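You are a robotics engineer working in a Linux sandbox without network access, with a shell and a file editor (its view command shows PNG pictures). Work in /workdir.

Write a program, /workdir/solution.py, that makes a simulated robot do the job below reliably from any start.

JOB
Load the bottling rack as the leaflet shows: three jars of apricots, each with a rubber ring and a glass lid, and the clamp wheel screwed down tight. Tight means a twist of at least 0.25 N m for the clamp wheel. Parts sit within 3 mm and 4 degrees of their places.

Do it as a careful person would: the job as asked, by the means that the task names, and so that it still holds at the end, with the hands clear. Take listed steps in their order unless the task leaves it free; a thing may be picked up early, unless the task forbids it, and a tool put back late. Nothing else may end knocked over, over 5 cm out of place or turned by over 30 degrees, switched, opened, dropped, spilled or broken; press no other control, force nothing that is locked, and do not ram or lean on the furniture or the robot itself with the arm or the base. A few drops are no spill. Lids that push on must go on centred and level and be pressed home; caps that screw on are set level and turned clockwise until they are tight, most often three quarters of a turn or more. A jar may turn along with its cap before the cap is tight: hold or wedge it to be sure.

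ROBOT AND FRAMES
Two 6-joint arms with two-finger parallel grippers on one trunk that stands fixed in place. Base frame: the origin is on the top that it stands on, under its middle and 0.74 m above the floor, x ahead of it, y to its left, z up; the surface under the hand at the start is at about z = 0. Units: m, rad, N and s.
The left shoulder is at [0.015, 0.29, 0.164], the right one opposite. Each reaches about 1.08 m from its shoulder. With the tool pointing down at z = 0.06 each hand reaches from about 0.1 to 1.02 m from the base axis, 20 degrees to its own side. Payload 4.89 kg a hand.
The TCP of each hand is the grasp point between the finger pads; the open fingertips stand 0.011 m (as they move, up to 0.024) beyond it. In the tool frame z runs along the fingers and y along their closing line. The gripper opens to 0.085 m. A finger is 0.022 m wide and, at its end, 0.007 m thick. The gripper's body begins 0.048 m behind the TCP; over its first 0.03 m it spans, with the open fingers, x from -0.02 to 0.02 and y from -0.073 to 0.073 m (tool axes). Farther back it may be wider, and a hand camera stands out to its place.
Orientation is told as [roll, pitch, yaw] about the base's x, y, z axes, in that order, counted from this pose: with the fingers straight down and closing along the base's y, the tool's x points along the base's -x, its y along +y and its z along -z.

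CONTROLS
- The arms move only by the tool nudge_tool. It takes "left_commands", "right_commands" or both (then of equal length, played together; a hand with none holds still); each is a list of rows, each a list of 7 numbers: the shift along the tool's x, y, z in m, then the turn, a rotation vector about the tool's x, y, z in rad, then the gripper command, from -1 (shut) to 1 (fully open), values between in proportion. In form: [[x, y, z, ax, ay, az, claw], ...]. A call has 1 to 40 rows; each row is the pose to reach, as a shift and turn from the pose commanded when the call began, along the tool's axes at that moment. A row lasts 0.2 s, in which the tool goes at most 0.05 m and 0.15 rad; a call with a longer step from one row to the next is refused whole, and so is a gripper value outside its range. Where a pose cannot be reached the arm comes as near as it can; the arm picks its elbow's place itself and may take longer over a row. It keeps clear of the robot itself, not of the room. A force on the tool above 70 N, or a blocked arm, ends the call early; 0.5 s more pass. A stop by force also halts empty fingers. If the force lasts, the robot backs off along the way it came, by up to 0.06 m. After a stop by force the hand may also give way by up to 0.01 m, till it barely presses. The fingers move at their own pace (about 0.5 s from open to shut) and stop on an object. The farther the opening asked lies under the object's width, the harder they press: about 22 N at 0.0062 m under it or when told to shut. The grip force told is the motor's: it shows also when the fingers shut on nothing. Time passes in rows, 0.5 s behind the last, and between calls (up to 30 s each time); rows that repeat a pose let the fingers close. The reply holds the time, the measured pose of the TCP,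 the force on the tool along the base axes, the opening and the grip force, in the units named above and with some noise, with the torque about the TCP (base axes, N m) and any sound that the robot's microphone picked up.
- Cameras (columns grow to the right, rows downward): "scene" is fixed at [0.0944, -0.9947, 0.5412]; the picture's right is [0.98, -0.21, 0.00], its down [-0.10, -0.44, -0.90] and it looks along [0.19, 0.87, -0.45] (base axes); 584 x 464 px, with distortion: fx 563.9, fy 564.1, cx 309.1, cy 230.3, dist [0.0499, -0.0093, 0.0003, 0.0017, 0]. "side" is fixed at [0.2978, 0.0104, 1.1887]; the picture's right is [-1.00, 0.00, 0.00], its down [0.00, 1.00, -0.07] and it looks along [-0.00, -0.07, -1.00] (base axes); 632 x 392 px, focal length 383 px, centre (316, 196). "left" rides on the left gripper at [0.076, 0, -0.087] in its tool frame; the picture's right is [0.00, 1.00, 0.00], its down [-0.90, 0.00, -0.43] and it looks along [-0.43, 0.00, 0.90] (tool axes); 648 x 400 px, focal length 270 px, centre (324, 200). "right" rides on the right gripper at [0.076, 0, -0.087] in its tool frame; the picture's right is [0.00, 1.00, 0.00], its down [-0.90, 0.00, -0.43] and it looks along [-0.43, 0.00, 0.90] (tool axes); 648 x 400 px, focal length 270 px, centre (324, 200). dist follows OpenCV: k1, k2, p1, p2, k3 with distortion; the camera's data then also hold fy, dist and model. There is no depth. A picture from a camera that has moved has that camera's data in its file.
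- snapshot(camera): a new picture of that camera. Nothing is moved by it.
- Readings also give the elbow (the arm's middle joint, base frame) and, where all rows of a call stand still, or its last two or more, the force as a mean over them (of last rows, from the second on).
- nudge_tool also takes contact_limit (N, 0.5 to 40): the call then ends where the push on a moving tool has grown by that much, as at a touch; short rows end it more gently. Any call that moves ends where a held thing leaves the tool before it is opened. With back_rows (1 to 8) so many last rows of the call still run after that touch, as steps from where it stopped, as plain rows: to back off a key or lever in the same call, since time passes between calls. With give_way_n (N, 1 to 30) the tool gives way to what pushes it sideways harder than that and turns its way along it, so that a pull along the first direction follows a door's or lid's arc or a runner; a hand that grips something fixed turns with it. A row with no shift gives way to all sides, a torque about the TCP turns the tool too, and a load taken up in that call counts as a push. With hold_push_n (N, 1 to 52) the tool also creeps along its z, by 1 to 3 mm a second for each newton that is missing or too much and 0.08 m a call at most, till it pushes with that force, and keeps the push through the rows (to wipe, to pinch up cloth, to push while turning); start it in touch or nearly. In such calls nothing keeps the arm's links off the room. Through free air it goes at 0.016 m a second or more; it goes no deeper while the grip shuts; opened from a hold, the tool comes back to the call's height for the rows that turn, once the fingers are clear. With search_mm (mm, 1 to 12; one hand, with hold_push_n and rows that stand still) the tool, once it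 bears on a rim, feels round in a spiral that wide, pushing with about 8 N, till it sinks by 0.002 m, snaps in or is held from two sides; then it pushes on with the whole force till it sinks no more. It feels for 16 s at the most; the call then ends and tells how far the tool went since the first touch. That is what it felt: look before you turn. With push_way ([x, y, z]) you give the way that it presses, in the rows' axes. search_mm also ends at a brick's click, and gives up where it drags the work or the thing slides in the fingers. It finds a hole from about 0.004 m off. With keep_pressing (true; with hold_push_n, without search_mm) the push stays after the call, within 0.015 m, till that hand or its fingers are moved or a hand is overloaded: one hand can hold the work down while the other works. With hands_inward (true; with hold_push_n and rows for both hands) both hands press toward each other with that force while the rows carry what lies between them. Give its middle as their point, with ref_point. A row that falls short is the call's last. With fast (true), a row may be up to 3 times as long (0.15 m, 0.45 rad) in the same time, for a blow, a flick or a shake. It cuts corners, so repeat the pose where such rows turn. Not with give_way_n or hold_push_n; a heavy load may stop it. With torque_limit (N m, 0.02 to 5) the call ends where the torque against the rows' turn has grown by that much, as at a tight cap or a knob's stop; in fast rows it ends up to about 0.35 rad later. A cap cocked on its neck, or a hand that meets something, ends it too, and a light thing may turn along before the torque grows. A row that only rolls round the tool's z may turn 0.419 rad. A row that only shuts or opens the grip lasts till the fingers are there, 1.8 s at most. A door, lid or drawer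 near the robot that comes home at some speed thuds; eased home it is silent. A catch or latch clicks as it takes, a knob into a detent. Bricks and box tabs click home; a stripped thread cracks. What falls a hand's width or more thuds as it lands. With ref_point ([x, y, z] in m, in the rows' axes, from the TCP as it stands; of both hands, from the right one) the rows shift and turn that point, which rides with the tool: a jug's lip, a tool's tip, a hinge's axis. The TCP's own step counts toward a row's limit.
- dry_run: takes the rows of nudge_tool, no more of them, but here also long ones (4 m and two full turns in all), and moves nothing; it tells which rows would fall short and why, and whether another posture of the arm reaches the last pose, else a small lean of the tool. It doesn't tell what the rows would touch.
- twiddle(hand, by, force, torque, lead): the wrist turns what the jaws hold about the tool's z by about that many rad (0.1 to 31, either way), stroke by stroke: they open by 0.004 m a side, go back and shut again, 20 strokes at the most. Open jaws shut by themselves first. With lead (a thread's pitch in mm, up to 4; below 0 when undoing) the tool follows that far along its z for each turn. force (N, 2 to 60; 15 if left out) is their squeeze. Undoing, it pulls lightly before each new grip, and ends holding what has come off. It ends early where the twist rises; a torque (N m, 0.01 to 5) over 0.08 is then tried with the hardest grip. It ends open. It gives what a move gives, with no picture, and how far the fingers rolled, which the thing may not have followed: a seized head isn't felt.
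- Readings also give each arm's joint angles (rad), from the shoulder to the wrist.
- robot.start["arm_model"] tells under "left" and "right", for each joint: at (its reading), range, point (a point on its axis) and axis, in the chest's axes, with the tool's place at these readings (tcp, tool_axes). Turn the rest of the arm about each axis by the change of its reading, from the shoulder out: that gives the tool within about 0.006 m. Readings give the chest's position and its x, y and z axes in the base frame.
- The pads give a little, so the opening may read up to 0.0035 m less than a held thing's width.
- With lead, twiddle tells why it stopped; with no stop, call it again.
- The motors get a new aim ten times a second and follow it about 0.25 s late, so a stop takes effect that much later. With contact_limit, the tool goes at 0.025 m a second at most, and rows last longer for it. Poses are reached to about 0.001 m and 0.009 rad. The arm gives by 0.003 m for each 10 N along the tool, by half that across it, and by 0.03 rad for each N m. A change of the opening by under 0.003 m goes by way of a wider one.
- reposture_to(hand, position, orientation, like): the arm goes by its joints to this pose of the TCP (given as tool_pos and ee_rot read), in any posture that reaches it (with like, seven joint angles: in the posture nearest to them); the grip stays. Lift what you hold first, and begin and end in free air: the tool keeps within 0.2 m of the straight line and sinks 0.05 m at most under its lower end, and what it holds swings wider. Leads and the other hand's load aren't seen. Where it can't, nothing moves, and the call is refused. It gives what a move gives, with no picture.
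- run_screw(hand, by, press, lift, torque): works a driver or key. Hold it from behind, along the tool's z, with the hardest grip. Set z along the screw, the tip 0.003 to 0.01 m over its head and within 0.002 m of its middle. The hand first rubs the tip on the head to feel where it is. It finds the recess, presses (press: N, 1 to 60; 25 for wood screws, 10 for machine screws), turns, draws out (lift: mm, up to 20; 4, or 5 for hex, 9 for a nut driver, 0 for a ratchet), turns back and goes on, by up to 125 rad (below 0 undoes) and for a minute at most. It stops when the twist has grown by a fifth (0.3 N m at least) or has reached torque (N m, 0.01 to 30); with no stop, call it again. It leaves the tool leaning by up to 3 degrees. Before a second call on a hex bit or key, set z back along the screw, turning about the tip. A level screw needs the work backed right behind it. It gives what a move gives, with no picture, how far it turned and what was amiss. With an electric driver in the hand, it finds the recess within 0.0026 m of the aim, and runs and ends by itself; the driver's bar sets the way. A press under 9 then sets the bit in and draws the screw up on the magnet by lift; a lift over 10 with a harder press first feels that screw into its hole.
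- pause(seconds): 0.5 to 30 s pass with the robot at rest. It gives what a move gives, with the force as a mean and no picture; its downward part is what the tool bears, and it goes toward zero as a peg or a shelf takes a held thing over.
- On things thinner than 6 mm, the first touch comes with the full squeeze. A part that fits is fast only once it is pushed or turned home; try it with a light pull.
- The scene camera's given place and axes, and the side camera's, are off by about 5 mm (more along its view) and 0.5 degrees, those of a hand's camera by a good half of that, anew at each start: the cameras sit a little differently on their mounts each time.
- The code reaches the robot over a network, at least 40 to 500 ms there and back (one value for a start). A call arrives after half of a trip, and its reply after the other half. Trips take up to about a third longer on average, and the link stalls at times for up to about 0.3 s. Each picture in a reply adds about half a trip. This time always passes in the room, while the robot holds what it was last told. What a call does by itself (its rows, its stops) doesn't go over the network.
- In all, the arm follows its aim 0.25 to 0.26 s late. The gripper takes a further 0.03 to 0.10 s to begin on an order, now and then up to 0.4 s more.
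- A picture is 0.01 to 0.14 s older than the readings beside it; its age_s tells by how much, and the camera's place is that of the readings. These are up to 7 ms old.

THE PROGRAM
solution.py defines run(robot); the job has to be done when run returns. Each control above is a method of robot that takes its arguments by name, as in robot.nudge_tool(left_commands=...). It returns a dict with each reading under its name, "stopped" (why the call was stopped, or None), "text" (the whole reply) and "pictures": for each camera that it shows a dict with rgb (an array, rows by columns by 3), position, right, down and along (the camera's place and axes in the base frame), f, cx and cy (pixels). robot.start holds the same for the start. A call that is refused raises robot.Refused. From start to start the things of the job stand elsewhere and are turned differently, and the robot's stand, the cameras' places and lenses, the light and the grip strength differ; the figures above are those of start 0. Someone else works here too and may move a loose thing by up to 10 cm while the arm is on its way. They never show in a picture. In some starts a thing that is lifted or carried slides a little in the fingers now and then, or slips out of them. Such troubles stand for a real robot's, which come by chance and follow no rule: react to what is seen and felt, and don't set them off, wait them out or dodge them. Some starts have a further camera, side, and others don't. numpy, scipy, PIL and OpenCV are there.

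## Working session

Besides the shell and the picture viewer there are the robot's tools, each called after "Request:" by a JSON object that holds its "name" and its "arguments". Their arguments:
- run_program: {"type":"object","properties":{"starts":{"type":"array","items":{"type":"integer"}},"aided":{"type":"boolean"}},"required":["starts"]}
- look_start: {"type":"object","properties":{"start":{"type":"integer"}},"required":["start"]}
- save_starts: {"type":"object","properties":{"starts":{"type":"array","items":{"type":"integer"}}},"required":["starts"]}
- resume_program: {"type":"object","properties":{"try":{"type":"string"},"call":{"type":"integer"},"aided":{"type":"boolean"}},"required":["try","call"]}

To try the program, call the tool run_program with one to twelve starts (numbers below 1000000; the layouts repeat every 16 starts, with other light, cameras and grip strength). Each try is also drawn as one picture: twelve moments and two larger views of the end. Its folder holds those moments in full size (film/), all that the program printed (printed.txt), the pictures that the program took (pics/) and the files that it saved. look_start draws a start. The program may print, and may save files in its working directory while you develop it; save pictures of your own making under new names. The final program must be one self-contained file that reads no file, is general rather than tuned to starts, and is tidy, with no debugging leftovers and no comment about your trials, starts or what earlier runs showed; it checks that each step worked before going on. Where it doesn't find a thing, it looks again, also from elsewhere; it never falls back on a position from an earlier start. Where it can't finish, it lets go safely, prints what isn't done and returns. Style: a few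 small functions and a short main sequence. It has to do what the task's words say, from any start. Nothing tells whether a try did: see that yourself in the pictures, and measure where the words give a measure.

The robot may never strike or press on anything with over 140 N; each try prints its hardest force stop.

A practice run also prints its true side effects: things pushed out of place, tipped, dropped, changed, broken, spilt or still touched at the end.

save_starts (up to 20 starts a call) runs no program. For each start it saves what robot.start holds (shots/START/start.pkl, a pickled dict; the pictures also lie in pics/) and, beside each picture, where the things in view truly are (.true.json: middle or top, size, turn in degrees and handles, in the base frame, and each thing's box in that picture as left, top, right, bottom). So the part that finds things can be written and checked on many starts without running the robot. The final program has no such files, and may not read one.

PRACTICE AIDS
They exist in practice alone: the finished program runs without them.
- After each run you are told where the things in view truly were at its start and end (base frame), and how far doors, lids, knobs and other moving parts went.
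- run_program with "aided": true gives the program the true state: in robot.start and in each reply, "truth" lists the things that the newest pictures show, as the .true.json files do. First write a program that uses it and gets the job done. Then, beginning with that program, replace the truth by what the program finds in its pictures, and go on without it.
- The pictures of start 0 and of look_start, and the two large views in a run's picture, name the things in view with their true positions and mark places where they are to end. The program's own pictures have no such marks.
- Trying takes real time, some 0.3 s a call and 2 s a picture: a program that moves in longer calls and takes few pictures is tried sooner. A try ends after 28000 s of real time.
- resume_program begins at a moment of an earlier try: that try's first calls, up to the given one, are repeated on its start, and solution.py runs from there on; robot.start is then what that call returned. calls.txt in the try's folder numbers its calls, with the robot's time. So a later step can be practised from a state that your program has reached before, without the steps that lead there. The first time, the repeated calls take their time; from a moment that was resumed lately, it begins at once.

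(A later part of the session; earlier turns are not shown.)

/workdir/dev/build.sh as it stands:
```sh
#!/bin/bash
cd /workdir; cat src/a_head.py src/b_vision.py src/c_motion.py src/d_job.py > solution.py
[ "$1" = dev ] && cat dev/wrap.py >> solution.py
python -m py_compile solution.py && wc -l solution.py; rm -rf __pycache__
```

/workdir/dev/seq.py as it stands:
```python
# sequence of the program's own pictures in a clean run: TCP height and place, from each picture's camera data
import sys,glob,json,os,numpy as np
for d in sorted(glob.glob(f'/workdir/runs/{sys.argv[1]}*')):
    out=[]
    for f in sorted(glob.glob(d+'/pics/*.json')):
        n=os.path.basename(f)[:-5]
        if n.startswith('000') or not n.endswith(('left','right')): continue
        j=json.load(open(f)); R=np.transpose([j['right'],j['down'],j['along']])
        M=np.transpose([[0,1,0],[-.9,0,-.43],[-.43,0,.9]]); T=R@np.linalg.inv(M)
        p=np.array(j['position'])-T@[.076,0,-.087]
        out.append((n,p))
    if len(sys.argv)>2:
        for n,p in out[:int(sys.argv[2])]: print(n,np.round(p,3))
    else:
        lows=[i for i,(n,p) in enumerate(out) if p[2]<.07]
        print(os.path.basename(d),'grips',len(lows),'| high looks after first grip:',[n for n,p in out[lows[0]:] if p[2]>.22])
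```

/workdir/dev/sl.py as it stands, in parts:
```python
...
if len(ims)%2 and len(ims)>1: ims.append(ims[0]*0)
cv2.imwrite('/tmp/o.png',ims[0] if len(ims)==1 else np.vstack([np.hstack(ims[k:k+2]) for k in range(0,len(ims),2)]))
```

Request:
{"name": "run_program", "arguments": {"starts": [112,113,114,115,116,117,118,119,120,121,122,123]}}

```text
start 112: the program ran to its end; ended at 786 s after 401 calls; force stops 0; side effects: none; picture: runs/027_start112/film.png
truly, at the start (base frame, m): iron jar stand middle [0.346, 0.005, 0.05], turned -101.0 degrees; jar of apricots middle [0.297, -0.167, 0.034], turned -14.0 degrees; rubber ring middle [0.294, -0.272, 0.019], turned -115.0 degrees; glass lid middle [0.425, -0.404, 0.007], turned 126.0 degrees; jar of apricots middle [0.369, 0.347, 0.034], turned -65.0 degrees; rubber ring middle [0.258, -0.349, 0.019], turned -115.0 degrees; glass lid middle [0.433, -0.224, 0.007], turned -95.0 degrees; jar of apricots middle [0.158, 0.081, 0.034], turned 5.0 degrees; rubber ring middle [0.221, -0.426, 0.019], turned -115.0 degrees; glass lid middle [0.452, -0.503, 0.007], turned 159.0 degrees; clamp wheel middle [0.185, 0.229, 0.018], turned -99.0 degrees; leaflet middle [0.633, -0.155, 0.133], turned -85.0 degrees; ring rest middle [0.258, -0.349, 0.009], turned -115.0 degrees
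truly, at the end (base frame, m): iron jar stand middle [0.345, 0.004, 0.05], turned -101.0 degrees; jar of apricots middle [0.312, -0.035, 0.04], turned -69.0 degrees; rubber ring middle [0.398, -0.005, 0.067], turned -69.0 degrees; glass lid middle [0.397, -0.006, 0.076], turned 146.0 degrees; jar of apricots middle [0.397, -0.005, 0.04], turned -122.0 degrees; rubber ring middle [0.328, 0.053, 0.067], turned 55.0 degrees; glass lid middle [0.311, -0.034, 0.076], turned -75.0 degrees; jar of apricots middle [0.327, 0.053, 0.04], turned 144.0 degrees; rubber ring middle [0.311, -0.035, 0.067], turned 139.0 degrees; glass lid middle [0.327, 0.052, 0.076], turned -77.0 degrees; clamp wheel middle [0.345, 0.004, 0.101], turned -159.0 degrees; leaflet middle [0.633, -0.155, 0.133], turned -85.0 degrees
The rack is loaded, and the wheel is tight at 0.50 N m.

start 113: the program ran to its end; ended at 752 s after 363 calls; force stops 0; side effects: none; picture: runs/027_start113/film.png
truly, at the start (base frame, m): iron jar stand middle [0.36, -0.026, 0.05], turned -88.0 degrees; jar of apricots middle [0.28, 0.123, 0.034], turned -118.0 degrees; rubber ring middle [0.177, -0.185, 0.019], turned -73.0 degrees; glass lid middle [0.437, -0.255, 0.007], turned 176.0 degrees; jar of apricots middle [0.165, 0.04, 0.034], turned 85.0 degrees; rubber ring middle [0.201, -0.266, 0.019], turned -73.0 degrees; glass lid middle [0.21, -0.069, 0.007], turned 163.0 degrees; jar of apricots middle [0.262, 0.333, 0.034], turned 74.0 degrees; rubber ring middle [0.225, -0.348, 0.019], turned -73.0 degrees; glass lid middle [0.333, -0.206, 0.007], turned 162.0 degrees; clamp wheel middle [0.397, 0.286, 0.018], turned -163.0 degrees; leaflet middle [0.641, 0.065, 0.133],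 turned -95.0 degrees
truly, at the end (base frame, m): iron jar stand middle [0.359, -0.025, 0.05], turned -88.0 degrees; jar of apricots middle [0.333, 0.018, 0.04], turned -70.0 degrees; rubber ring middle [0.411, -0.025, 0.067], turned -27.0 degrees; glass lid middle [0.333, -0.071, 0.076], turned 119.0 degrees; jar of apricots middle [0.411, -0.024, 0.04], turned 57.0 degrees; rubber ring middle [0.333, 0.018, 0.067], turned 107.0 degrees; glass lid middle [0.411, -0.025, 0.076], turned -164.0 degrees; jar of apricots middle [0.335, -0.071, 0.04], turned -89.0 degrees; rubber ring middle [0.334, -0.071, 0.067], turned -110.0 degrees; glass lid middle [0.334, 0.017, 0.076], turned -30.0 degrees; clamp wheel middle [0.359, -0.025, 0.101], turned 134.0 degrees; leaflet middle [0.641, 0.065, 0.133], turned -95.0 degrees; ring rest middle [0.201, -0.266, 0.009], turned -73.0 degrees
The rack is loaded, and the wheel is tight at 0.46 N m.

start 114: the program ran to its end; ended at 800 s after 383 calls; force stops 0; side effects: none; picture: runs/027_start114/film.png
truly, at the start (base frame, m): iron jar stand middle [0.304, -0.002, 0.05], turned -45.0 degrees; jar of apricots middle [0.281, 0.485, 0.034], turned -59.0 degrees; rubber ring middle [0.223, -0.207, 0.019], turned -93.0 degrees; glass lid middle [0.316, -0.402, 0.007], turned -129.0 degrees; jar of apricots middle [0.454, 0.333, 0.034], turned -150.0 degrees; rubber ring middle [0.218, -0.292, 0.019], turned -93.0 degrees; glass lid middle [0.416, -0.468, 0.007], turned 125.0 degrees; jar of apricots middle [0.402, 0.172, 0.034], turned -85.0 degrees; rubber ring middle [0.214, -0.376, 0.019], turned -93.0 degrees; glass lid middle [0.332, -0.287, 0.007], turned -131.0 degrees; clamp wheel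 middle [0.168, 0.234, 0.018], turned -127.0 degrees; leaflet middle [0.581, -0.009, 0.133], turned -99.0 degrees
truly, at the end (base frame, m): iron jar stand middle [0.303, -0.003, 0.05], turned -45.0 degrees; jar of apricots middle [0.316, -0.053, 0.04], turned -179.0 degrees; rubber ring middle [0.34, 0.034, 0.067], turned -2.0 degrees; glass lid middle [0.252, 0.011, 0.076], turned 111.0 degrees; jar of apricots middle [0.252, 0.01, 0.04], turned -61.0 degrees; rubber ring middle [0.252, 0.01, 0.067], turned 146.0 degrees; glass lid middle [0.317, -0.053, 0.076], turned 94.0 degrees; jar of apricots middle [0.34, 0.034, 0.04], turned -86.0 degrees; rubber ring middle [0.316, -0.053, 0.067], turned -45.0 degrees; glass lid middle [0.341, 0.034, 0.076], turned -42.0 degrees; clamp wheel middle [0.303, -0.003, 0.101], turned 176.0 degrees; leaflet middle [0.581, -0.009, 0.133], turned -99.0 degrees; ring rest middle [0.218, -0.292, 0.009], turned -93.0 degrees
The rack is loaded, and the wheel is tight at 0.62 N m.

start 115: the program ran to its end; ended at 1052 s after 449 calls; force stops 0; side effects: none; picture: runs/027_start115/film.png
truly, at the start (base frame, m): iron jar stand middle [0.259, 0.197, 0.05], turned 11.0 degrees; jar of apricots middle [0.064, 0.558, 0.034], turned -1.0 degrees; rubber ring middle [0.263, 0.02, 0.019], turned -97.0 degrees; glass lid middle [0.366, -0.086, 0.007], turned 178.0 degrees; jar of apricots middle [0.229, 0.397, 0.034], turned 61.0 degrees; rubber ring middle [0.253, -0.065, 0.019], turned -97.0 degrees; glass lid middle [0.446, -0.244, 0.007], turned 37.0 degrees; jar of apricots middle [0.223, 0.641, 0.034], turned 12.0 degrees; rubber ring middle [0.243, -0.149, 0.019], turned -97.0 degrees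; glass lid middle [0.424, -0.007, 0.007], turned -98.0 degrees; clamp wheel middle [0.391, 0.403, 0.018], turned -180.0 degrees; leaflet middle [0.632, 0.145, 0.133], turned -94.0 degrees
truly, at the end (base frame, m): iron jar stand middle [0.257, 0.197, 0.05], turned 11.0 degrees; jar of apricots middle [0.218, 0.162, 0.04], turned -171.0 degrees; rubber ring middle [0.307, 0.179, 0.067], turned -50.0 degrees; glass lid middle [0.307, 0.18, 0.076], turned 143.0 degrees; jar of apricots middle [0.307, 0.179, 0.04], turned -19.0 degrees; rubber ring middle [0.218, 0.162, 0.067], turned 59.0 degrees; glass lid middle [0.246, 0.247, 0.076], turned 123.0 degrees; jar of apricots middle [0.247, 0.248, 0.04], turned -53.0 degrees; rubber ring middle [0.247, 0.248, 0.067], turned -63.0 degrees; glass lid middle [0.219, 0.161, 0.076], turned 77.0 degrees; clamp wheel middle [0.257, 0.197, 0.101], turned 123.0 degrees; ring rest middle [0.253, -0.065, 0.009], turned -97.0 degrees
The rack is loaded, and the wheel is tight at 0.48 N m.

start 116: the program ran to its end; ended at 1512 s after 666 calls; force stops 1, the hardest at 70 N; side effects: none; picture: runs/027_start116/film.png
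truly, at the start (base frame, m): iron jar stand middle [0.216, 0.086, 0.05], turned -74.0 degrees; jar of apricots middle [0.348, -0.183, 0.034], turned -96.0 degrees; rubber ring middle [0.221, -0.176, 0.019], turned -91.0 degrees; glass lid middle [0.126, -0.249, 0.007], turned 101.0 degrees; jar of apricots middle [0.128, 0.278, 0.034], turned 119.0 degrees; rubber ring middle [0.219, -0.261, 0.019], turned -91.0 degrees; glass lid middle [0.377, 0.023, 0.007], turned 6.0 degrees; jar of apricots middle [0.263, 0.346, 0.034], turned 126.0 degrees; rubber ring middle [0.218, -0.346, 0.019], turned -91.0 degrees; glass lid middle [0.348, -0.466, 0.007], turned 35.0 degrees; clamp wheel middle [0.522, 0.26, 0.018], turned 55.0 degrees; leaflet middle [0.572, -0.063, 0.133], turned -97.0 degrees
truly, at the end (base frame, m): iron jar stand middle [0.221, 0.142, 0.05], turned -75.0 degrees; jar of apricots middle [0.271, 0.155, 0.04], turned -80.0 degrees; rubber ring middle [0.271, 0.156, 0.068], turned -136.0 degrees; glass lid middle [0.126, -0.249, 0.007], turned 101.0 degrees; jar of apricots middle [0.185, 0.179, 0.04], turned 163.0 degrees; rubber ring middle [0.275, 0.074, 0.007], turned 172.0 degrees; glass lid middle [0.377, 0.023, 0.007], turned 6.0 degrees; jar of apricots middle [0.207, 0.091, 0.04], turned 123.0 degrees; rubber ring middle [0.185, 0.179, 0.068], turned -4.0 degrees; glass lid middle [0.348, -0.466, 0.007], turned 35.0 degrees; clamp wheel middle [0.522, 0.26, 0.018], turned 55.0 degrees
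Stopped: no ring could be fetched and seated. Not done: ring 3, lid 1, lid 2, lid 3, wheel 1, tightening the wheel.

start 117: the program ran to its end; ended at 814 s after 422 calls; force stops 0; side effects: none; picture: runs/027_start117/film.png
truly, at the start (base frame, m): iron jar stand middle [0.305, 0.0, 0.05], turned -90.0 degrees; jar of apricots middle [0.187, 0.299, 0.034], turned -69.0 degrees; rubber ring middle [0.352, -0.206, 0.019], turned -68.0 degrees; glass lid middle [0.437, 0.05, 0.007], turned -89.0 degrees; jar of apricots middle [0.141, -0.002, 0.034], turned -83.0 degrees; rubber ring middle [0.384, -0.285, 0.019], turned -68.0 degrees; glass lid middle [0.205, -0.135, 0.007], turned 2.0 degrees; jar of apricots middle [0.475, 0.234, 0.034], turned 15.0 degrees; rubber ring middle [0.416, -0.364, 0.019], turned -68.0 degrees; glass lid middle [0.094, -0.232, 0.007], turned 58.0 degrees; clamp wheel middle [0.326, 0.226, 0.018], turned -95.0 degrees; leaflet middle [0.644, 0.014, 0.133], turned -90.0 degrees; ring rest middle [0.384, -0.285, 0.009], turned -68.0 degrees
truly, at the end (base frame, m): iron jar stand middle [0.304, 0.002, 0.05], turned -90.0 degrees; jar of apricots middle [0.356, 0.001, 0.04], turned -120.0 degrees; rubber ring middle [0.279, 0.045, 0.067], turned 60.0 degrees; glass lid middle [0.28, 0.045, 0.076], turned 28.0 degrees; jar of apricots middle [0.278, -0.044, 0.04], turned 30.0 degrees; rubber ring middle [0.278, -0.044, 0.067], turned -143.0 degrees; glass lid middle [0.357, 0.001, 0.076], turned -28.0 degrees; jar of apricots middle [0.279, 0.046, 0.04], turned 76.0 degrees; rubber ring middle [0.356, 0.001, 0.067], turned 0.0 degrees; glass lid middle [0.277, -0.044, 0.076], turned 31.0 degrees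; clamp wheel middle [0.304, 0.002, 0.101], turned -144.0 degrees; leaflet middle [0.644, 0.014, 0.133], turned -90.0 degrees; ring rest middle [0.384, -0.285, 0.009], turned -68.0 degrees
The rack is loaded, and the wheel is tight at 0.46 N m.

start 118: the program ran to its end; ended at 937 s after 406 calls; force stops 0; side effects: none; picture: runs/027_start118/film.png
truly, at the start (base frame, m): iron jar stand middle [0.279, -0.01, 0.05], turned -24.0 degrees; jar of apricots middle [0.342, 0.379, 0.034], turned 32.0 degrees; rubber ring middle [0.206, -0.199, 0.019], turned -71.0 degrees; glass lid middle [0.404, -0.185, 0.007], turned -5.0 degrees; jar of apricots middle [0.129, 0.173, 0.034], turned -149.0 degrees; rubber ring middle [0.234, -0.279, 0.019], turned -71.0 degrees; glass lid middle [0.359, -0.295, 0.007], turned -168.0 degrees; jar of apricots middle [0.157, 0.27, 0.034], turned 7.0 degrees; rubber ring middle [0.263, -0.359, 0.019], turned -71.0 degrees; glass lid middle [0.519, -0.281, 0.007], turned 4.0 degrees; clamp wheel middle [0.388, 0.2, 0.018], turned 86.0 degrees; leaflet middle [0.623, 0.056, 0.133], turned -81.0 degrees
truly, at the end (base frame, m): iron jar stand middle [0.279, -0.009, 0.05], turned -24.0 degrees; jar of apricots middle [0.227, -0.015, 0.04], turned 146.0 degrees; rubber ring middle [0.31, -0.051, 0.067], turned -56.0 degrees; glass lid middle [0.31, -0.05, 0.076], turned -13.0 degrees; jar of apricots middle [0.31, -0.051, 0.04], turned 112.0 degrees; rubber ring middle [0.3, 0.038, 0.067], turned 40.0 degrees; glass lid middle [0.3, 0.037, 0.076], turned -58.0 degrees; jar of apricots middle [0.299, 0.037, 0.04], turned -16.0 degrees; rubber ring middle [0.227, -0.016, 0.067], turned -155.0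 degrees; glass lid middle [0.227, -0.015, 0.076], turned -111.0 degrees; clamp wheel middle [0.279, -0.009, 0.101], turned 27.0 degrees; leaflet middle [0.623, 0.056, 0.133], turned -81.0 degrees; ring rest middle [0.234, -0.279, 0.009], turned -71.0 degrees
The rack is loaded, and the wheel is tight at 0.43 N m.

start 119: the program ran to its end; ended at 736 s after 381 calls; force stops 0; side effects: none; picture: runs/027_start119/film.png
truly, at the start (base frame, m): iron jar stand middle [0.291, -0.034, 0.05], turned -87.0 degrees; jar of apricots middle [0.254, 0.155, 0.034], turned 64.0 degrees; rubber ring middle [0.261, -0.215, 0.019], turned -86.0 degrees; glass lid middle [0.457, -0.036, 0.007], turned 24.0 degrees; jar of apricots middle [0.386, 0.351, 0.034], turned -90.0 degrees; rubber ring middle [0.268, -0.3, 0.019], turned -86.0 degrees; glass lid middle [0.459, -0.225, 0.007], turned 175.0 degrees; jar of apricots middle [0.237, 0.237, 0.034], turned 92.0 degrees; rubber ring middle [0.274, -0.385, 0.019], turned -86.0 degrees; glass lid middle [0.178, -0.427, 0.007], turned -84.0 degrees; clamp wheel middle [0.437, 0.174, 0.018], turned 171.0 degrees; leaflet middle [0.647, 0.051, 0.133], turned -94.0 degrees
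truly, at the end (base frame, m): iron jar stand middle [0.29, -0.032, 0.05], turned -88.0 degrees; jar of apricots middle [0.342, -0.03, 0.04], turned 22.0 degrees; rubber ring middle [0.343, -0.031, 0.067], turned -119.0 degrees; glass lid middle [0.343, -0.03, 0.076], turned 41.0 degrees; jar of apricots middle [0.267, -0.079, 0.04], turned 109.0 degrees; rubber ring middle [0.263, 0.01, 0.067], turned -60.0 degrees; glass lid middle [0.263, 0.011, 0.076], turned 178.0 degrees; jar of apricots middle [0.263, 0.01, 0.04], turned 140.0 degrees; rubber ring middle [0.267, -0.079, 0.067], turned -115.0 degrees; glass lid middle [0.266, -0.078, 0.076], turned -171.0 degrees; clamp wheel middle [0.29, -0.032, 0.101], turned 125.0 degrees; ring rest middle [0.268, -0.3, 0.009], turned -86.0 degrees; leaflet middle [0.647, 0.051, 0.133], turned -94.0 degrees
The rack is loaded, and the wheel is tight at 0.43 N m.

start 120: the program ran to its end; ended at 788 s after 390 calls; force stops 0; side effects: none; picture: runs/027_start120/film.png
truly, at the start (base frame, m): iron jar stand middle [0.302, 0.041, 0.05], turned -91.0 degrees; jar of apricots middle [0.446, -0.055, 0.034], turned -103.0 degrees; rubber ring middle [0.314, -0.119, 0.019], turned -102.0 degrees; glass lid middle [0.303, -0.426, 0.007], turned -127.0 degrees; jar of apricots middle [0.15, 0.098, 0.034], turned -84.0 degrees; rubber ring middle [0.297, -0.202, 0.019], turned -102.0 degrees; glass lid middle [0.464, -0.201, 0.007], turned -80.0 degrees; jar of apricots middle [0.412, 0.429, 0.034], turned -117.0 degrees; rubber ring middle [0.28, -0.285, 0.019], turned -102.0 degrees; glass lid middle [0.061, -0.239, 0.007], turned -94.0 degrees; clamp wheel middle [0.357, 0.272, 0.018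], turned 136.0 degrees; leaflet middle [0.626, 0.155, 0.133], turned -97.0 degrees; ring rest middle [0.297, -0.202, 0.009], turned -102.0 degrees
truly, at the end (base frame, m): iron jar stand middle [0.3, 0.039, 0.05], turned -91.0 degrees; jar of apricots middle [0.351, 0.038, 0.04], turned -119.0 degrees; rubber ring middle [0.352, 0.037, 0.067], turned -81.0 degrees; glass lid middle [0.272, -0.006, 0.076], turned 173.0 degrees; jar of apricots middle [0.275, 0.085, 0.04], turned -56.0 degrees; rubber ring middle [0.275, 0.085, 0.067], turned 77.0 degrees; glass lid middle [0.275, 0.086, 0.076], turned 69.0 degrees; jar of apricots middle [0.273, -0.007, 0.04], turned 122.0 degrees; rubber ring middle [0.272, -0.007, 0.067], turned -137.0 degrees; glass lid middle [0.352, 0.037, 0.076], turned -49.0 degrees; clamp wheel middle [0.3, 0.039, 0.101], turned 97.0 degrees; ring rest middle [0.298, -0.202, 0.009], turned -101.0 degrees; leaflet middle [0.626, 0.155, 0.133], turned -97.0 degrees
The rack is loaded, and the wheel is tight at 0.47 N m.

start 121: the program ran to its end; ended at 834 s after 424 calls; force stops 0; side effects: none; picture: runs/027_start121/film.png
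truly, at the start (base frame, m): iron jar stand middle [0.275, -0.018, 0.05], turned -91.0 degrees; jar of apricots middle [0.15, 0.184, 0.034], turned 81.0 degrees; rubber ring middle [0.224, -0.177, 0.019], turned -101.0 degrees; glass lid middle [0.282, -0.479, 0.007], turned 9.0 degrees; jar of apricots middle [0.399, 0.394, 0.034], turned 90.0 degrees; rubber ring middle [0.208, -0.261, 0.019], turned -101.0 degrees; glass lid middle [0.33, -0.346, 0.007], turned -60.0 degrees; jar of apricots middle [0.264, 0.379, 0.034], turned 83.0 degrees; rubber ring middle [0.192, -0.344, 0.019], turned -101.0 degrees; glass lid middle [0.421, -0.204, 0.007], turned -130.0 degrees; clamp wheel middle [0.339, 0.223, 0.018], turned 105.0 degrees; leaflet middle [0.577, 0.081, 0.133], turned -95.0 degrees
truly, at the end (base frame, m): iron jar stand middle [0.23, 0.02, 0.05], turned -90.0 degrees; jar of apricots middle [0.204, 0.064, 0.04], turned 111.0 degrees; rubber ring middle [0.281, 0.021, 0.067], turned -148.0 degrees; glass lid middle [0.204, -0.025, 0.076], turned -36.0 degrees; jar of apricots middle [0.282, 0.02, 0.04], turned 46.0 degrees; rubber ring middle [0.204, 0.064, 0.067], turned -90.0 degrees; glass lid middle [0.204, 0.065, 0.076], turned -53.0 degrees; jar of apricots middle [0.204, -0.025, 0.04], turned 68.0 degrees; rubber ring middle [0.204, -0.026, 0.067], turned -75.0 degrees; glass lid middle [0.281, 0.02, 0.076], turned -100.0 degrees; clamp wheel middle [0.23, 0.02, 0.101], turned 68.0 degrees; leaflet middle [0.577, 0.081, 0.133], turned -95.0 degrees; ring rest middle [0.208, -0.261, 0.009], turned -101.0 degrees
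The rack is loaded, and the wheel is tight at 0.49 N m.

start 122: the program ran to its end; ended at 808 s after 369 calls; force stops 0; side effects: none; picture: runs/027_start122/film.png
truly, at the start (base frame, m): iron jar stand middle [0.354, 0.018, 0.05], turned 109.0 degrees; jar of apricots middle [0.116, 0.19, 0.034], turned -146.0 degrees; rubber ring middle [0.261, -0.196, 0.019], turned -76.0 degrees; glass lid middle [0.411, -0.211, 0.007], turned 7.0 degrees; jar of apricots middle [0.263, 0.248, 0.034], turned 77.0 degrees; rubber ring middle [0.281, -0.279, 0.019], turned -76.0 degrees; glass lid middle [0.103, -0.26, 0.007], turned -38.0 degrees; jar of apricots middle [0.194, 0.379, 0.034], turned -27.0 degrees; rubber ring middle [0.301, -0.362, 0.019], turned -76.0 degrees; glass lid middle [0.498, -0.34, 0.007], turned 137.0 degrees; clamp wheel middle [0.47, 0.304, 0.018], turned -166.0 degrees; leaflet middle [0.621, -0.011, 0.133], turned -84.0 degrees; ring rest middle [0.281, -0.279, 0.009], turned -76.0 degrees
truly, at the end (base frame, m): iron jar stand middle [0.353, 0.019, 0.05], turned 109.0 degrees; jar of apricots middle [0.392, -0.016, 0.04], turned 128.0 degrees; rubber ring middle [0.393, -0.016, 0.067], turned -174.0 degrees; glass lid middle [0.364, 0.069, 0.076], turned 112.0 degrees; jar of apricots middle [0.364, 0.07, 0.04], turned 81.0 degrees; rubber ring middle [0.364, 0.07, 0.067], turned 46.0 degrees; glass lid middle [0.393, -0.017, 0.076], turned -4.0 degrees; jar of apricots middle [0.304, 0.002, 0.04], turned 8.0 degrees; rubber ring middle [0.304, 0.002, 0.067], turned -161.0 degrees; glass lid middle [0.305, 0.003, 0.076], turned 36.0 degrees; clamp wheel middle [0.353, 0.019, 0.101], turned 132.0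 degrees; leaflet middle [0.621, -0.011, 0.133], turned -84.0 degrees
The rack is loaded, and the wheel is tight at 0.53 N m.

start 123: the program ran to its end; ended at 785 s after 381 calls; force stops 0; side effects: none; picture: runs/027_start123/film.png
truly, at the start (base frame, m): iron jar stand middle [0.383, 0.055, 0.05], turned -80.0 degrees; jar of apricots middle [0.167, 0.004, 0.034], turned 80.0 degrees; rubber ring middle [0.183, -0.113, 0.019], turned -101.0 degrees; glass lid middle [0.455, -0.149, 0.007], turned 132.0 degrees; jar of apricots middle [0.277, 0.295, 0.034], turned -114.0 degrees; rubber ring middle [0.167, -0.196, 0.019], turned -101.0 degrees; glass lid middle [0.286, -0.261, 0.007], turned -84.0 degrees; jar of apricots middle [0.394, 0.396, 0.034], turned -21.0 degrees; rubber ring middle [0.151, -0.28, 0.019], turned -101.0 degrees; glass lid middle [0.514, -0.322, 0.007], turned 48.0 degrees; clamp wheel middle [0.178, 0.14, 0.018], turned 180.0 degrees; leaflet middle [0.631, 0.019, 0.133], turned -95.0 degrees
truly, at the end (base frame, m): iron jar stand middle [0.381, 0.056, 0.05], turned -80.0 degrees; jar of apricots middle [0.348, 0.097, 0.04], turned -106.0 degrees; rubber ring middle [0.432, 0.065, 0.067], turned -130.0 degrees; glass lid middle [0.432, 0.066, 0.076], turned 172.0 degrees; jar of apricots middle [0.363, 0.008, 0.04], turned 91.0 degrees; rubber ring middle [0.349, 0.096, 0.067], turned 80.0 degrees; glass lid middle [0.349, 0.096, 0.076], turned 92.0 degrees; jar of apricots middle [0.432, 0.066, 0.04], turned -56.0 degrees; rubber ring middle [0.363, 0.008, 0.067], turned -136.0 degrees; glass lid middle [0.363, 0.008, 0.076], turned 2.0 degrees; clamp wheel middle [0.381, 0.056, 0.101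], turned 177.0 degrees; leaflet middle [0.631, 0.019, 0.133], turned -95.0 degrees
The rack is loaded, and the wheel is tight at 0.65 N m.
```

```bash
cd /workdir && md5sum solution.py && python dev/seq.py 027 && python dev/seq.py 027_start116 70 | tr '\n' ';'
```

```text
862773e32d133503040ab7ac337985b8  solution.py
027_start112 grips 10 | high looks after first grip: []
027_start113 grips 10 | high looks after first grip: []
027_start114 grips 11 | high looks after first grip: []
027_start115 grips 11 | high looks after first grip: ['151_left']
027_start116 grips 9 | high looks after first grip: ['094_right', '244_left', '271_right', '301_left', '343_right', '347_right', '354_left', '357_left', '361_left', '364_left', '367_left', '372_right', '375_right', '379_right', '383_right', '386_right', '394_left', '397_left', '400_left', '403_left', '406_left', '412_right', '415_right', '418_right', '422_right', '425_right', '434_left', '437_left', '440_left', '443_left', '446_left', '451_right', '455_right', '458_right', '462_right', '465_right', '473_left', '476_left', '479_left', '482_left', '485_left', '490_right', '493_right', '497_right', '501_right', '504_right', '512_left', '515_left', '519_left', '522_left', '525_left', '530_right', '533_right', '536_right', '540_right', '543_right', '551_left', '554_left', '557_left', '560_left', '563_left', '568_right', '572_right', '575_right', '579_right', '582_right', '589_left', '592_left', '596_left', '599_left', '602_left', '607_right', '610_right', '613_right', '617_right', '620_right', '628_left', '631_left', '634_left', '637_left', '640_left', '645_right', '648_right', '651_right', '656_right', '659_right', '666_left', '669_left', '672_left', '675_left', '678_left', '683_right', '687_right', '690_right', '694_right', '697_right',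 '704_left', '707_left', '710_left', '713_left', '716_left', '722_right', '725_right', '728_right']
027_start117 grips 11 | high looks after first grip: ['129_right', '132_right', '280_right']
027_start118 grips 10 | high looks after first grip: []
027_start119 grips 10 | high looks after first grip: []
027_start120 grips 10 | high looks after first grip: []
027_start121 grips 10 | high looks after first grip: []
027_start122 grips 10 | high looks after first grip: []
027_start123 grips 10 | high looks after first grip: []
010_left [0.452 0.098 0.341];014_left [0.257 0.08  0.34 ];018_left [0.306 0.017 0.241];023_left [0.214 0.071 0.14 ];027_left [0.206 0.096 0.147];031_left [0.234 0.154 0.142];035_left [0.311 0.082 0.241];039_left [0.216 0.125 0.141];043_left [0.205 0.103 0.15 ];048_left [0.239 0.161 0.139];060_right [0.273 0.237 0.241];064_right [0.238 0.134 0.14 ];068_right [0.203 0.106 0.151];072_right [0.206 0.154 0.14 ];077_right [ 0.348 -0.177  0.129];082_right [ 0.349 -0.183  0.046];094_right [ 0.35  -0.124  0.25 ];097_right [ 0.347 -0.214  0.127];102_right [ 0.347 -0.211  0.045];108_right [0.306 0.186 0.167];127_right [0.126 0.277 0.126];136_right [0.129 0.278 0.046];142_right [0.163 0.219 0.167];162_right [0.264 0.342 0.127];166_right [0.264 0.345 0.046];172_right [0.23  0.131 0.166];187_right [ 0.223 -0.175  0.126];192_right [ 0.221 -0.176  0.034];197_right [0.315 0.177 0.135];227_left [ 0.221 -0.258  0.127];232_left [ 0.219 -0.261  0.034];244_left [ 0.289 -0.051  0.251];253_right [ 0.287 -0.051  0.126];261_right [ 0.29  -0.049  0.019];271_right [0.237 0.09  0.25 ];280_left [ 0.212 -0.345  0.129];289_left [ 0.217 -0.346  0.034];301_left [ 0.291 -0.052  0.251];310_right [ 0.289 -0.053  0.124];315_right [ 0.289 -0.053  0.019];320_right [0.164 0.218 0.141];343_right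 [ 0.451 -0.098  0.34 ];347_right [ 0.26  -0.077  0.339];354_left [0.448 0.099 0.341];357_left [0.262 0.08  0.343];361_left [0.481 0.45  0.343];364_left [0.339 0.447 0.34 ];367_left [0.171 0.703 0.339];372_right [ 0.479 -0.451  0.341];375_right [ 0.34  -0.448  0.344];379_right [ 0.171 -0.698  0.34 ];383_right [ 0.453 -0.1    0.34 ];386_right [ 0.258 -0.081  0.34 ];394_left [0.453 0.101 0.339];397_left [0.258 0.078 0.341];400_left [0.479 0.452 0.34 ];403_left [0.341 0.447 0.337];406_left [0.171 0.7   0.34 ];412_right [ 0.478 -0.449  0.338];415_right [ 0.338 -0.453  0.343];418_right [ 0.173 -0.7    0.337];422_right [ 0.45  -0.097  0.341];425_right [ 0.261 -0.08   0.339];434_left [0.45  0.101 0.34 ];437_left [0.259 0.08  0.342];440_left [0.478 0.449 0.342];443_left [0.343 0.451 0.339];446_left [0.166 0.698 0.342];451_right [ 0.481 -0.45   0.342];455_right [ 0.339 -0.451  0.338];
```

View /workdir/runs/027_start116/film.png

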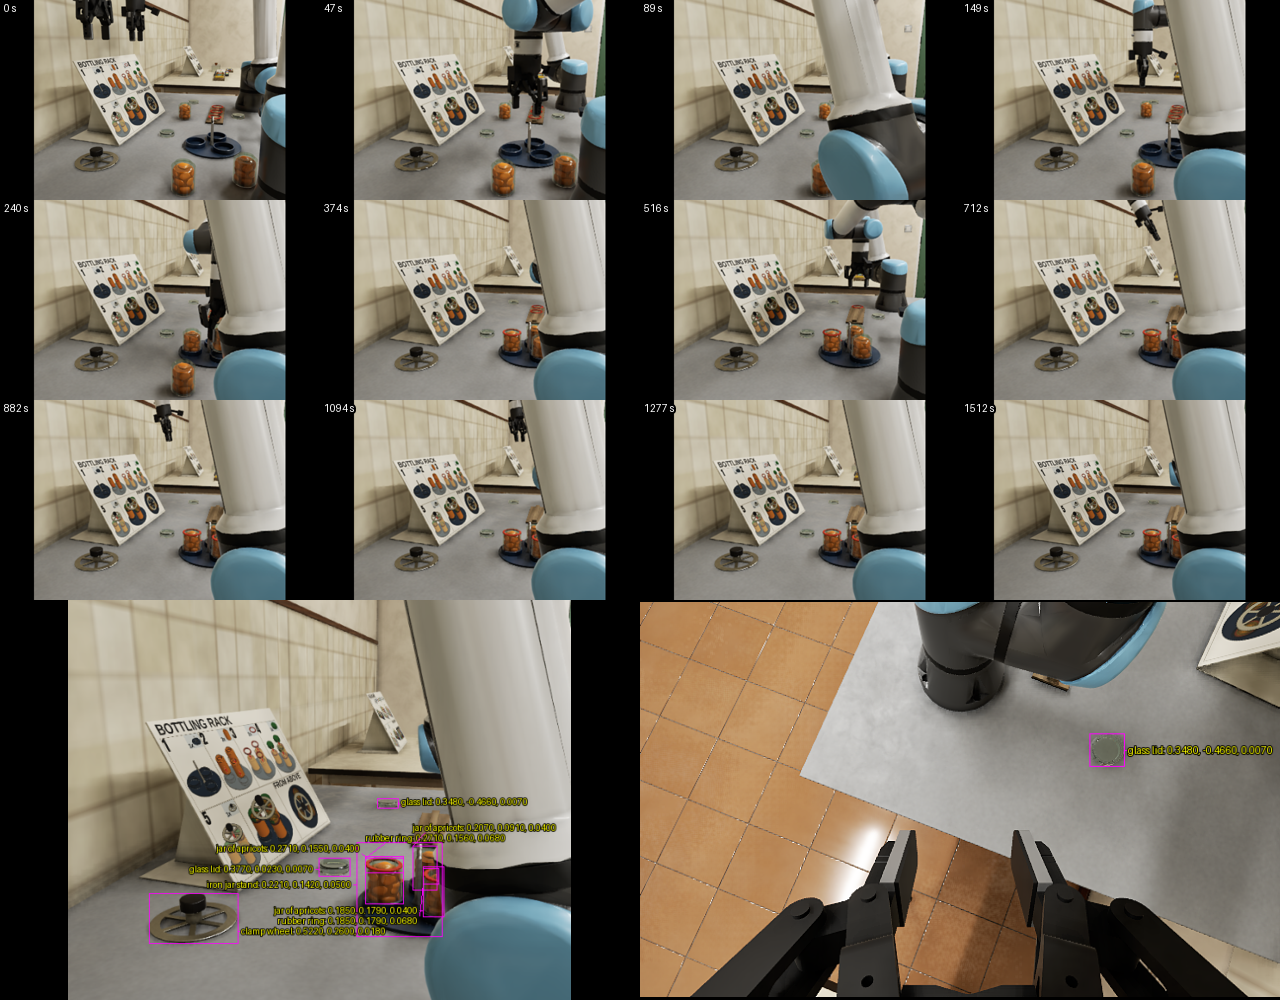

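```bash
cd /workdir && cat > dev/sp.py <<'EOF'
# show saved pictures of a run: sp.py run name...
import sys,cv2,numpy as np
ims=[]
for n in sys.argv[2:]:
    im=cv2.imread(f'/workdir/runs/{sys.argv[1]}/pics/{n}.png'); cv2.putText(im,n,(5,20),0,.6,(0,255,255),2); ims.append(im)
if len(ims)%2 and len(ims)>1: ims.append(ims[0]*0)
cv2.imwrite('/tmp/o.png',ims[0] if len(ims)==1 else np.vstack([np.hstack(ims[k:k+2]) for k in range(0,len(ims),2)]))
EOF
python dev/sp.py 027_start116 094_right 244_left 261_right 271_right 320_right 347_right; grep -n snapshot runs/027_start116/calls.txt | sed -n 27,42p | tr '\n' ';'; cat runs/027_start116/pics/271_right.json | tr -d ' \n' | cut -c1-400
```

```text
153:153 311.4 s snapshot;157:157 320.0 s snapshot;162:162 329.2 s snapshot;189:189 393.4 s snapshot;193:193 401.8 s snapshot;204:204 425.6 s snapshot;212:212 453.8 s snapshot;219:219 467.2 s snapshot;229:229 483.2 s snapshot;237:237 513.5 s snapshot;245:245 527.2 s snapshot;256:256 551.8 s snapshot;264:264 579.6 s snapshot;269:269 590.0 s snapshot;274:274 599.0 s snapshot;296:296 639.8 s snapshot;{"position":[0.2325,0.0142,0.3381],"right":[-0.998,0.0633,-0.0018],"down":[0.0566,0.904,0.4238],"along":[0.0285,0.4228,-0.9058],"f":269.5,"cx":324.0,"cy":200.0,"age_s":0.037}
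```

View /tmp/o.png

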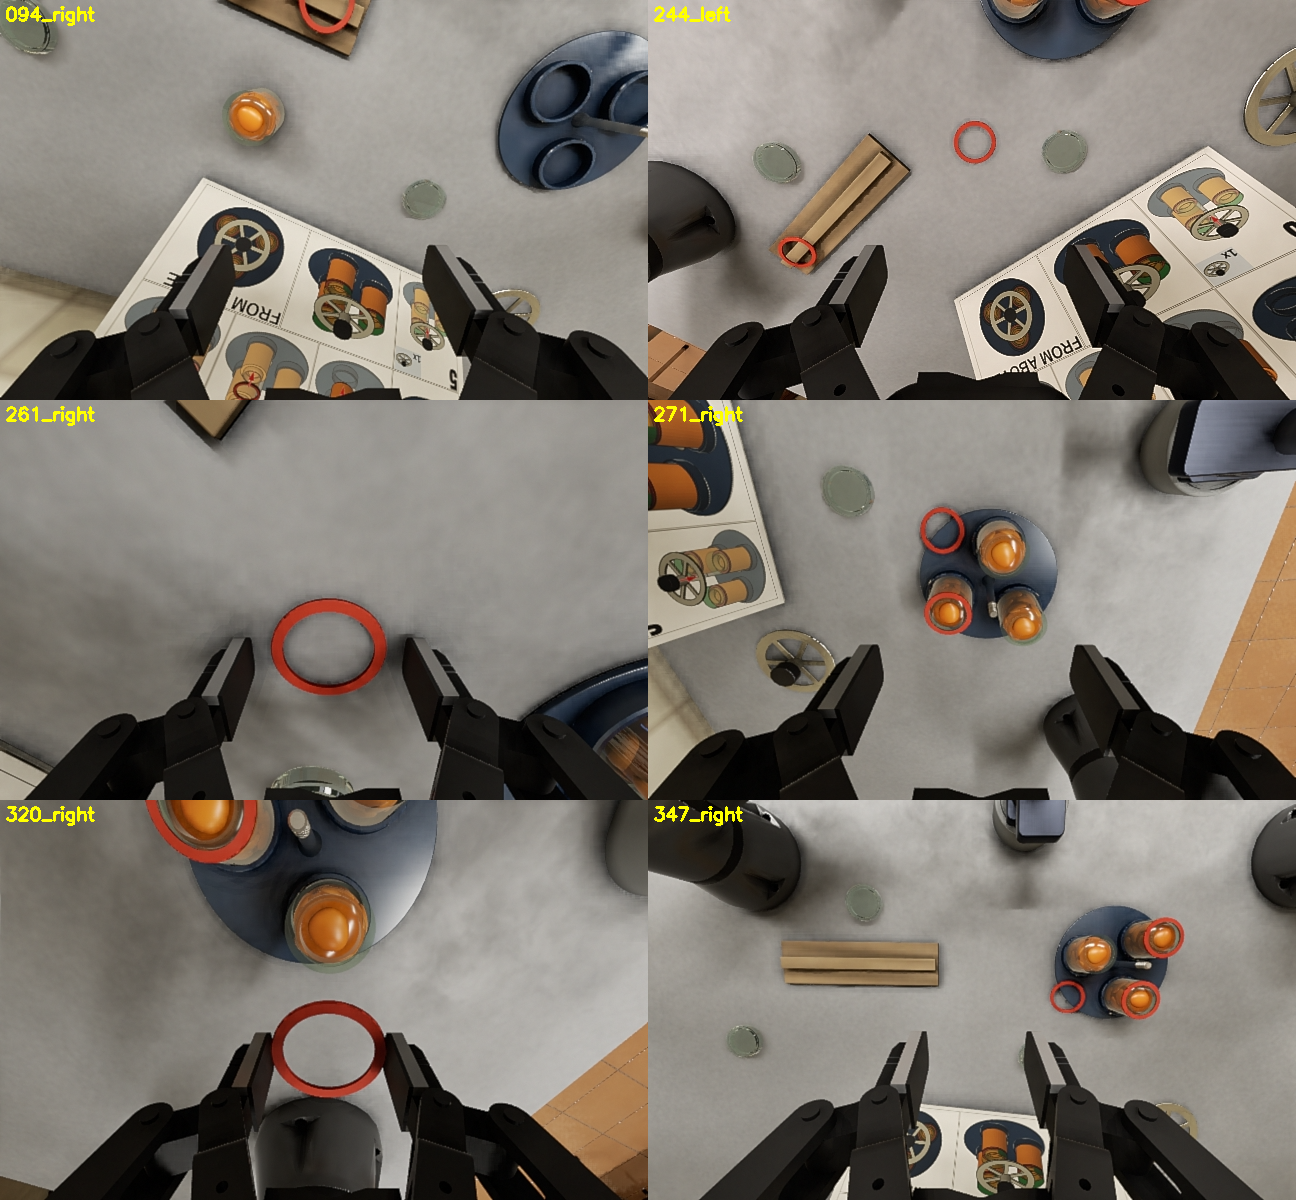

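```bash
cd /workdir && dev/build.sh dev && sed -n 212,232p runs/027_start116/calls.txt | tr '\n' ';'
```

```text
1121 solution.py
212 453.8 s snapshot;213 456.5 s nudge_tool;214 461.5 s nudge_tool;215 463.0 s nudge_tool;216 464.3 s nudge_tool;217 465.5 s nudge_tool;218 466.8 s nudge_tool;219 467.2 s snapshot;220 469.1 s nudge_tool;221 470.9 s nudge_tool;222 471.4 s dry_run;223 474.8 s nudge_tool;224 476.3 s nudge_tool;225 478.0 s nudge_tool;226 479.9 s nudge_tool;227 481.6 s nudge_tool;228 482.8 s nudge_tool;229 483.2 s snapshot;230 489.3 s nudge_tool;231 494.4 s nudge_tool;232 497.7 s nudge_tool;
```

Request:
{"name": "run_program", "arguments": {"starts": [116], "aided": true}}

```text
start 116: the program ran to its end; ended at 934 s after 402 calls; force stops 0; side effects: none; picture: runs/028_start116/film.png
truly, at the start (base frame, m): iron jar stand middle [0.216, 0.086, 0.05], turned -74.0 degrees; jar of apricots middle [0.348, -0.183, 0.034], turned -96.0 degrees; rubber ring middle [0.221, -0.176, 0.019], turned -91.0 degrees; glass lid middle [0.126, -0.249, 0.007], turned 101.0 degrees; jar of apricots middle [0.128, 0.278, 0.034], turned 119.0 degrees; rubber ring middle [0.219, -0.261, 0.019], turned -91.0 degrees; glass lid middle [0.377, 0.023, 0.007], turned 6.0 degrees; jar of apricots middle [0.263, 0.346, 0.034], turned 126.0 degrees; rubber ring middle [0.218, -0.346, 0.019], turned -91.0 degrees; glass lid middle [0.348, -0.466, 0.007], turned 35.0 degrees; clamp wheel middle [0.522, 0.26, 0.018], turned 55.0 degrees; leaflet middle [0.572, -0.063, 0.133], turned -97.0 degrees
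truly, at the end (base frame, m): iron jar stand middle [0.25, -0.005, 0.05], turned -71.0 degrees; jar of apricots middle [0.298, 0.011, 0.04], turned -64.0 degrees; rubber ring middle [0.298, 0.01, 0.067], turned -134.0 degrees; glass lid middle [0.21, 0.029, 0.076], turned 74.0 degrees; jar of apricots middle [0.211, 0.028, 0.04], turned 177.0 degrees; rubber ring middle [0.21, 0.029, 0.067], turned -76.0 degrees; glass lid middle [0.298, 0.011, 0.076], turned 23.0 degrees; jar of apricots middle [0.238, -0.056, 0.04], turned -22.0 degrees; rubber ring middle [0.239, -0.056, 0.067], turned -117.0 degrees; glass lid middle [0.239, -0.056, 0.076], turned -22.0 degrees; clamp wheel middle [0.25, -0.005, 0.101], turned 39.0 degrees; leaflet middle [0.572, -0.063, 0.133], turned -97.0 degrees; ring rest middle [0.219, -0.261, 0.009], turned -91.0 degrees
The rack is loaded, and the wheel is tight at 0.46 N m.
```

```bash
cd /workdir && cat > solution.py <<'EOF'
def run(robot):
    print([l for l in robot.start['text'].split('\n') if not l.startswith(('chest', 'left_', 'right_j', 'right_e'))])
    r = robot.pause(seconds=0.5)
    print([l for l in r['text'].split('\n') if not l.startswith(('chest', 'left_', 'right_'))])
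EOF
```

```text
(no output)
```

Request:
{"name": "resume_program", "arguments": {"try": "027_start116", "call": 223, "aided": true}}

```text
start 116: the program ran to its end; ended at 476 s after 1 calls; force stops 0; side effects: none; picture: runs/029_start116/film.png
truly, at the start (base frame, m): iron jar stand middle [0.216, 0.086, 0.05], turned -74.0 degrees; jar of apricots middle [0.348, -0.183, 0.034], turned -96.0 degrees; rubber ring middle [0.221, -0.176, 0.019], turned -91.0 degrees; glass lid middle [0.126, -0.249, 0.007], turned 101.0 degrees; jar of apricots middle [0.128, 0.278, 0.034], turned 119.0 degrees; rubber ring middle [0.219, -0.261, 0.019], turned -91.0 degrees; glass lid middle [0.377, 0.023, 0.007], turned 6.0 degrees; jar of apricots middle [0.263, 0.346, 0.034], turned 126.0 degrees; rubber ring middle [0.218, -0.346, 0.019], turned -91.0 degrees; glass lid middle [0.348, -0.466, 0.007], turned 35.0 degrees; clamp wheel middle [0.522, 0.26, 0.018], turned 55.0 degrees; leaflet middle [0.572, -0.063, 0.133], turned -97.0 degrees
truly, at the end (base frame, m): iron jar stand middle [0.221, 0.142, 0.05], turned -75.0 degrees; jar of apricots middle [0.271, 0.155, 0.04], turned -80.0 degrees; rubber ring middle [0.271, 0.156, 0.068], turned -136.0 degrees; glass lid middle [0.126, -0.249, 0.007], turned 101.0 degrees; jar of apricots middle [0.184, 0.179, 0.04], turned 163.0 degrees; rubber ring middle [0.275, 0.074, 0.007], turned 172.0 degrees; glass lid middle [0.377, 0.023, 0.007], turned 6.0 degrees; jar of apricots middle [0.207, 0.091, 0.04], turned 123.0 degrees; rubber ring middle [0.218, -0.346, 0.019], turned -91.0 degrees; glass lid middle [0.348, -0.466, 0.007], turned 35.0 degrees; clamp wheel middle [0.522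, 0.26, 0.018], turned 55.0 degrees; leaflet middle [0.572, -0.063, 0.133], turned -97.0 degrees; ring rest middle [0.219, -0.261, 0.009], turned -91.0 degrees
['time_s: 474.8', 'right_tool_pos: [0.2367, 0.09, 0.1715]', 'right_wrist_force: [-0.1, 0.7, -0.3]', 'right_ft_torque: [-0.01, -0.04, 0.0]', 'right_grip_width: 0.0529', 'right_finger_force: 0.1', "right joints allow a turn about the tool's z of: [3.491, -2.443]", 'heard: thud', 'stopped in row 13 (right hand): the held thing left the tool; the commanded pose is now the measured one']
['time_s: 476.2']
```

Request:
{"name": "resume_program", "arguments": {"try": "027_start116", "call": 296, "aided": true}}

```text
start 116: the program ran to its end; ended at 639 s after 1 calls; force stops 0; side effects: none; picture: runs/030_start116/film.png
truly, at the start (base frame, m): iron jar stand middle [0.216, 0.086, 0.05], turned -74.0 degrees; jar of apricots middle [0.348, -0.183, 0.034], turned -96.0 degrees; rubber ring middle [0.221, -0.176, 0.019], turned -91.0 degrees; glass lid middle [0.126, -0.249, 0.007], turned 101.0 degrees; jar of apricots middle [0.128, 0.278, 0.034], turned 119.0 degrees; rubber ring middle [0.219, -0.261, 0.019], turned -91.0 degrees; glass lid middle [0.377, 0.023, 0.007], turned 6.0 degrees; jar of apricots middle [0.263, 0.346, 0.034], turned 126.0 degrees; rubber ring middle [0.218, -0.346, 0.019], turned -91.0 degrees; glass lid middle [0.348, -0.466, 0.007], turned 35.0 degrees; clamp wheel middle [0.522, 0.26, 0.018], turned 55.0 degrees; leaflet middle [0.572, -0.063, 0.133], turned -97.0 degrees
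truly, at the end (base frame, m): iron jar stand middle [0.221, 0.142, 0.05], turned -75.0 degrees; jar of apricots middle [0.272, 0.155, 0.04], turned -77.0 degrees; rubber ring middle [0.273, 0.155, 0.068], turned -133.0 degrees; glass lid middle [0.126, -0.249, 0.007], turned 101.0 degrees; jar of apricots middle [0.184, 0.179, 0.04], turned 163.0 degrees; rubber ring middle [0.137, 0.252, 0.002], turned 49.0 degrees; glass lid middle [0.353, 0.029, 0.007], turned 24.0 degrees; jar of apricots middle [0.207, 0.091, 0.04], turned 123.0 degrees; rubber ring middle [0.218, -0.346, 0.019], turned -91.0 degrees; glass lid middle [0.348, -0.466, 0.007], turned 35.0 degrees; clamp wheel middle [0.489, 0.5, 0.018], turned 36.0 degrees; leaflet middle [0.507, 0.227, 0.133], turned -99.0 degrees
['taken']
['time_s: 638.6']
```

```bash
cd /workdir && awk '{d=$2-p; p=$2; printf "%s:%s%.1f ", $1, substr($4,1,1), d}' runs/027_start116/calls.txt | cut -d' ' -f229-420
```

```text
229:s0.4 230:n6.1 231:n5.1 232:n3.3 233:d0.4 234:n5.0 235:n5.1 236:n4.9 237:s0.4 238:n2.1 239:n1.3 240:n1.2 241:n1.3 242:n4.9 243:n1.3 244:n1.2 245:s0.4 246:n1.9 247:n1.9 248:d1.1 249:n4.3 250:n5.1 251:n2.0 252:n1.7 253:n2.5 254:n1.7 255:n2.0 256:s0.4 257:n5.9 258:n5.1 259:n3.3 260:d0.4 261:n5.0 262:n5.1 263:n2.7 264:s0.3 265:n2.2 266:n5.1 267:n1.5 268:n1.2 269:s0.4 270:n1.4 271:n1.9 272:d0.4 273:n4.9 274:s0.4 275:n2.5 276:n1.3 277:n1.9 278:n1.7 279:n2.1 280:n1.7 281:n1.2 282:n3.3 283:n1.3 284:n1.2 285:n1.3 286:n1.7 287:n1.6 288:n1.7 289:n1.5 290:n1.2 291:n4.2 292:n1.7 293:d0.8 294:n5.0 295:n1.5 296:s0.4 297:d1.4 298:n3.1 299:s0.4 300:n6.5 301:n5.0 302:n2.3 303:d0.4 304:n5.1 305:n4.8 306:s0.4 307:d2.0 308:n3.1 309:s0.3 310:d2.0 311:n4.4 312:s0.4 313:d1.8 314:n2.7 315:s0.4 316:d1.6 317:n4.1 318:s0.3 319:n5.7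 320:d0.4 321:n5.1 322:n2.4 323:s0.4 324:d1.6 325:n2.6 326:s0.4 327:d1.5 328:n4.3 329:s0.3 330:d2.0 331:n5.1 332:n1.9 333:s0.4 334:d1.4 335:n3.1 336:s0.3 337:n6.2 338:n5.1 339:n2.2 340:d0.4 341:n5.0 342:n5.1 343:s0.4 344:d1.4 345:n3.1 346:s0.4 347:d1.4 348:n4.5 349:s0.3 350:d1.4 351:n2.7 352:s0.3 353:d1.5 354:n4.3 355:s0.4 356:n5.9 357:d0.4 358:n5.0 359:n2.5 360:s0.4 361:d1.9 362:n2.6 363:s0.4 364:d1.9 365:n4.1 366:s0.4 367:d2.4 368:n5.1 369:n1.9 370:s0.4 371:d1.9 372:n3.1 373:s0.4 374:n6.3 375:n5.1 376:n2.2 377:d0.4 378:n5.0 379:n5.2 380:n1.3 381:s0.3 382:d1.7 383:n3.1 384:s0.4 385:d1.8 386:n4.4 387:s0.4 388:d1.5 389:n2.7 390:s0.3 391:d1.7 392:n4.1 393:s0.4 394:n5.8 395:d0.4 396:n5.1 397:n2.4 398:s0.4 399:d1.9 400:n2.6 401:s0.4 402:d1.3 403:n3.9 404:s0.4 405:d2.5 406:n5.2 407:n1.9 408:s0.4 409:d1.9 410:n3.1 411:s0.4 412:n6.7 413:n5.1 414:n2.2 415:d0.4 416:n5.1 417:n4.7 418:s0.3 419:d2.0 420:n3.1
```

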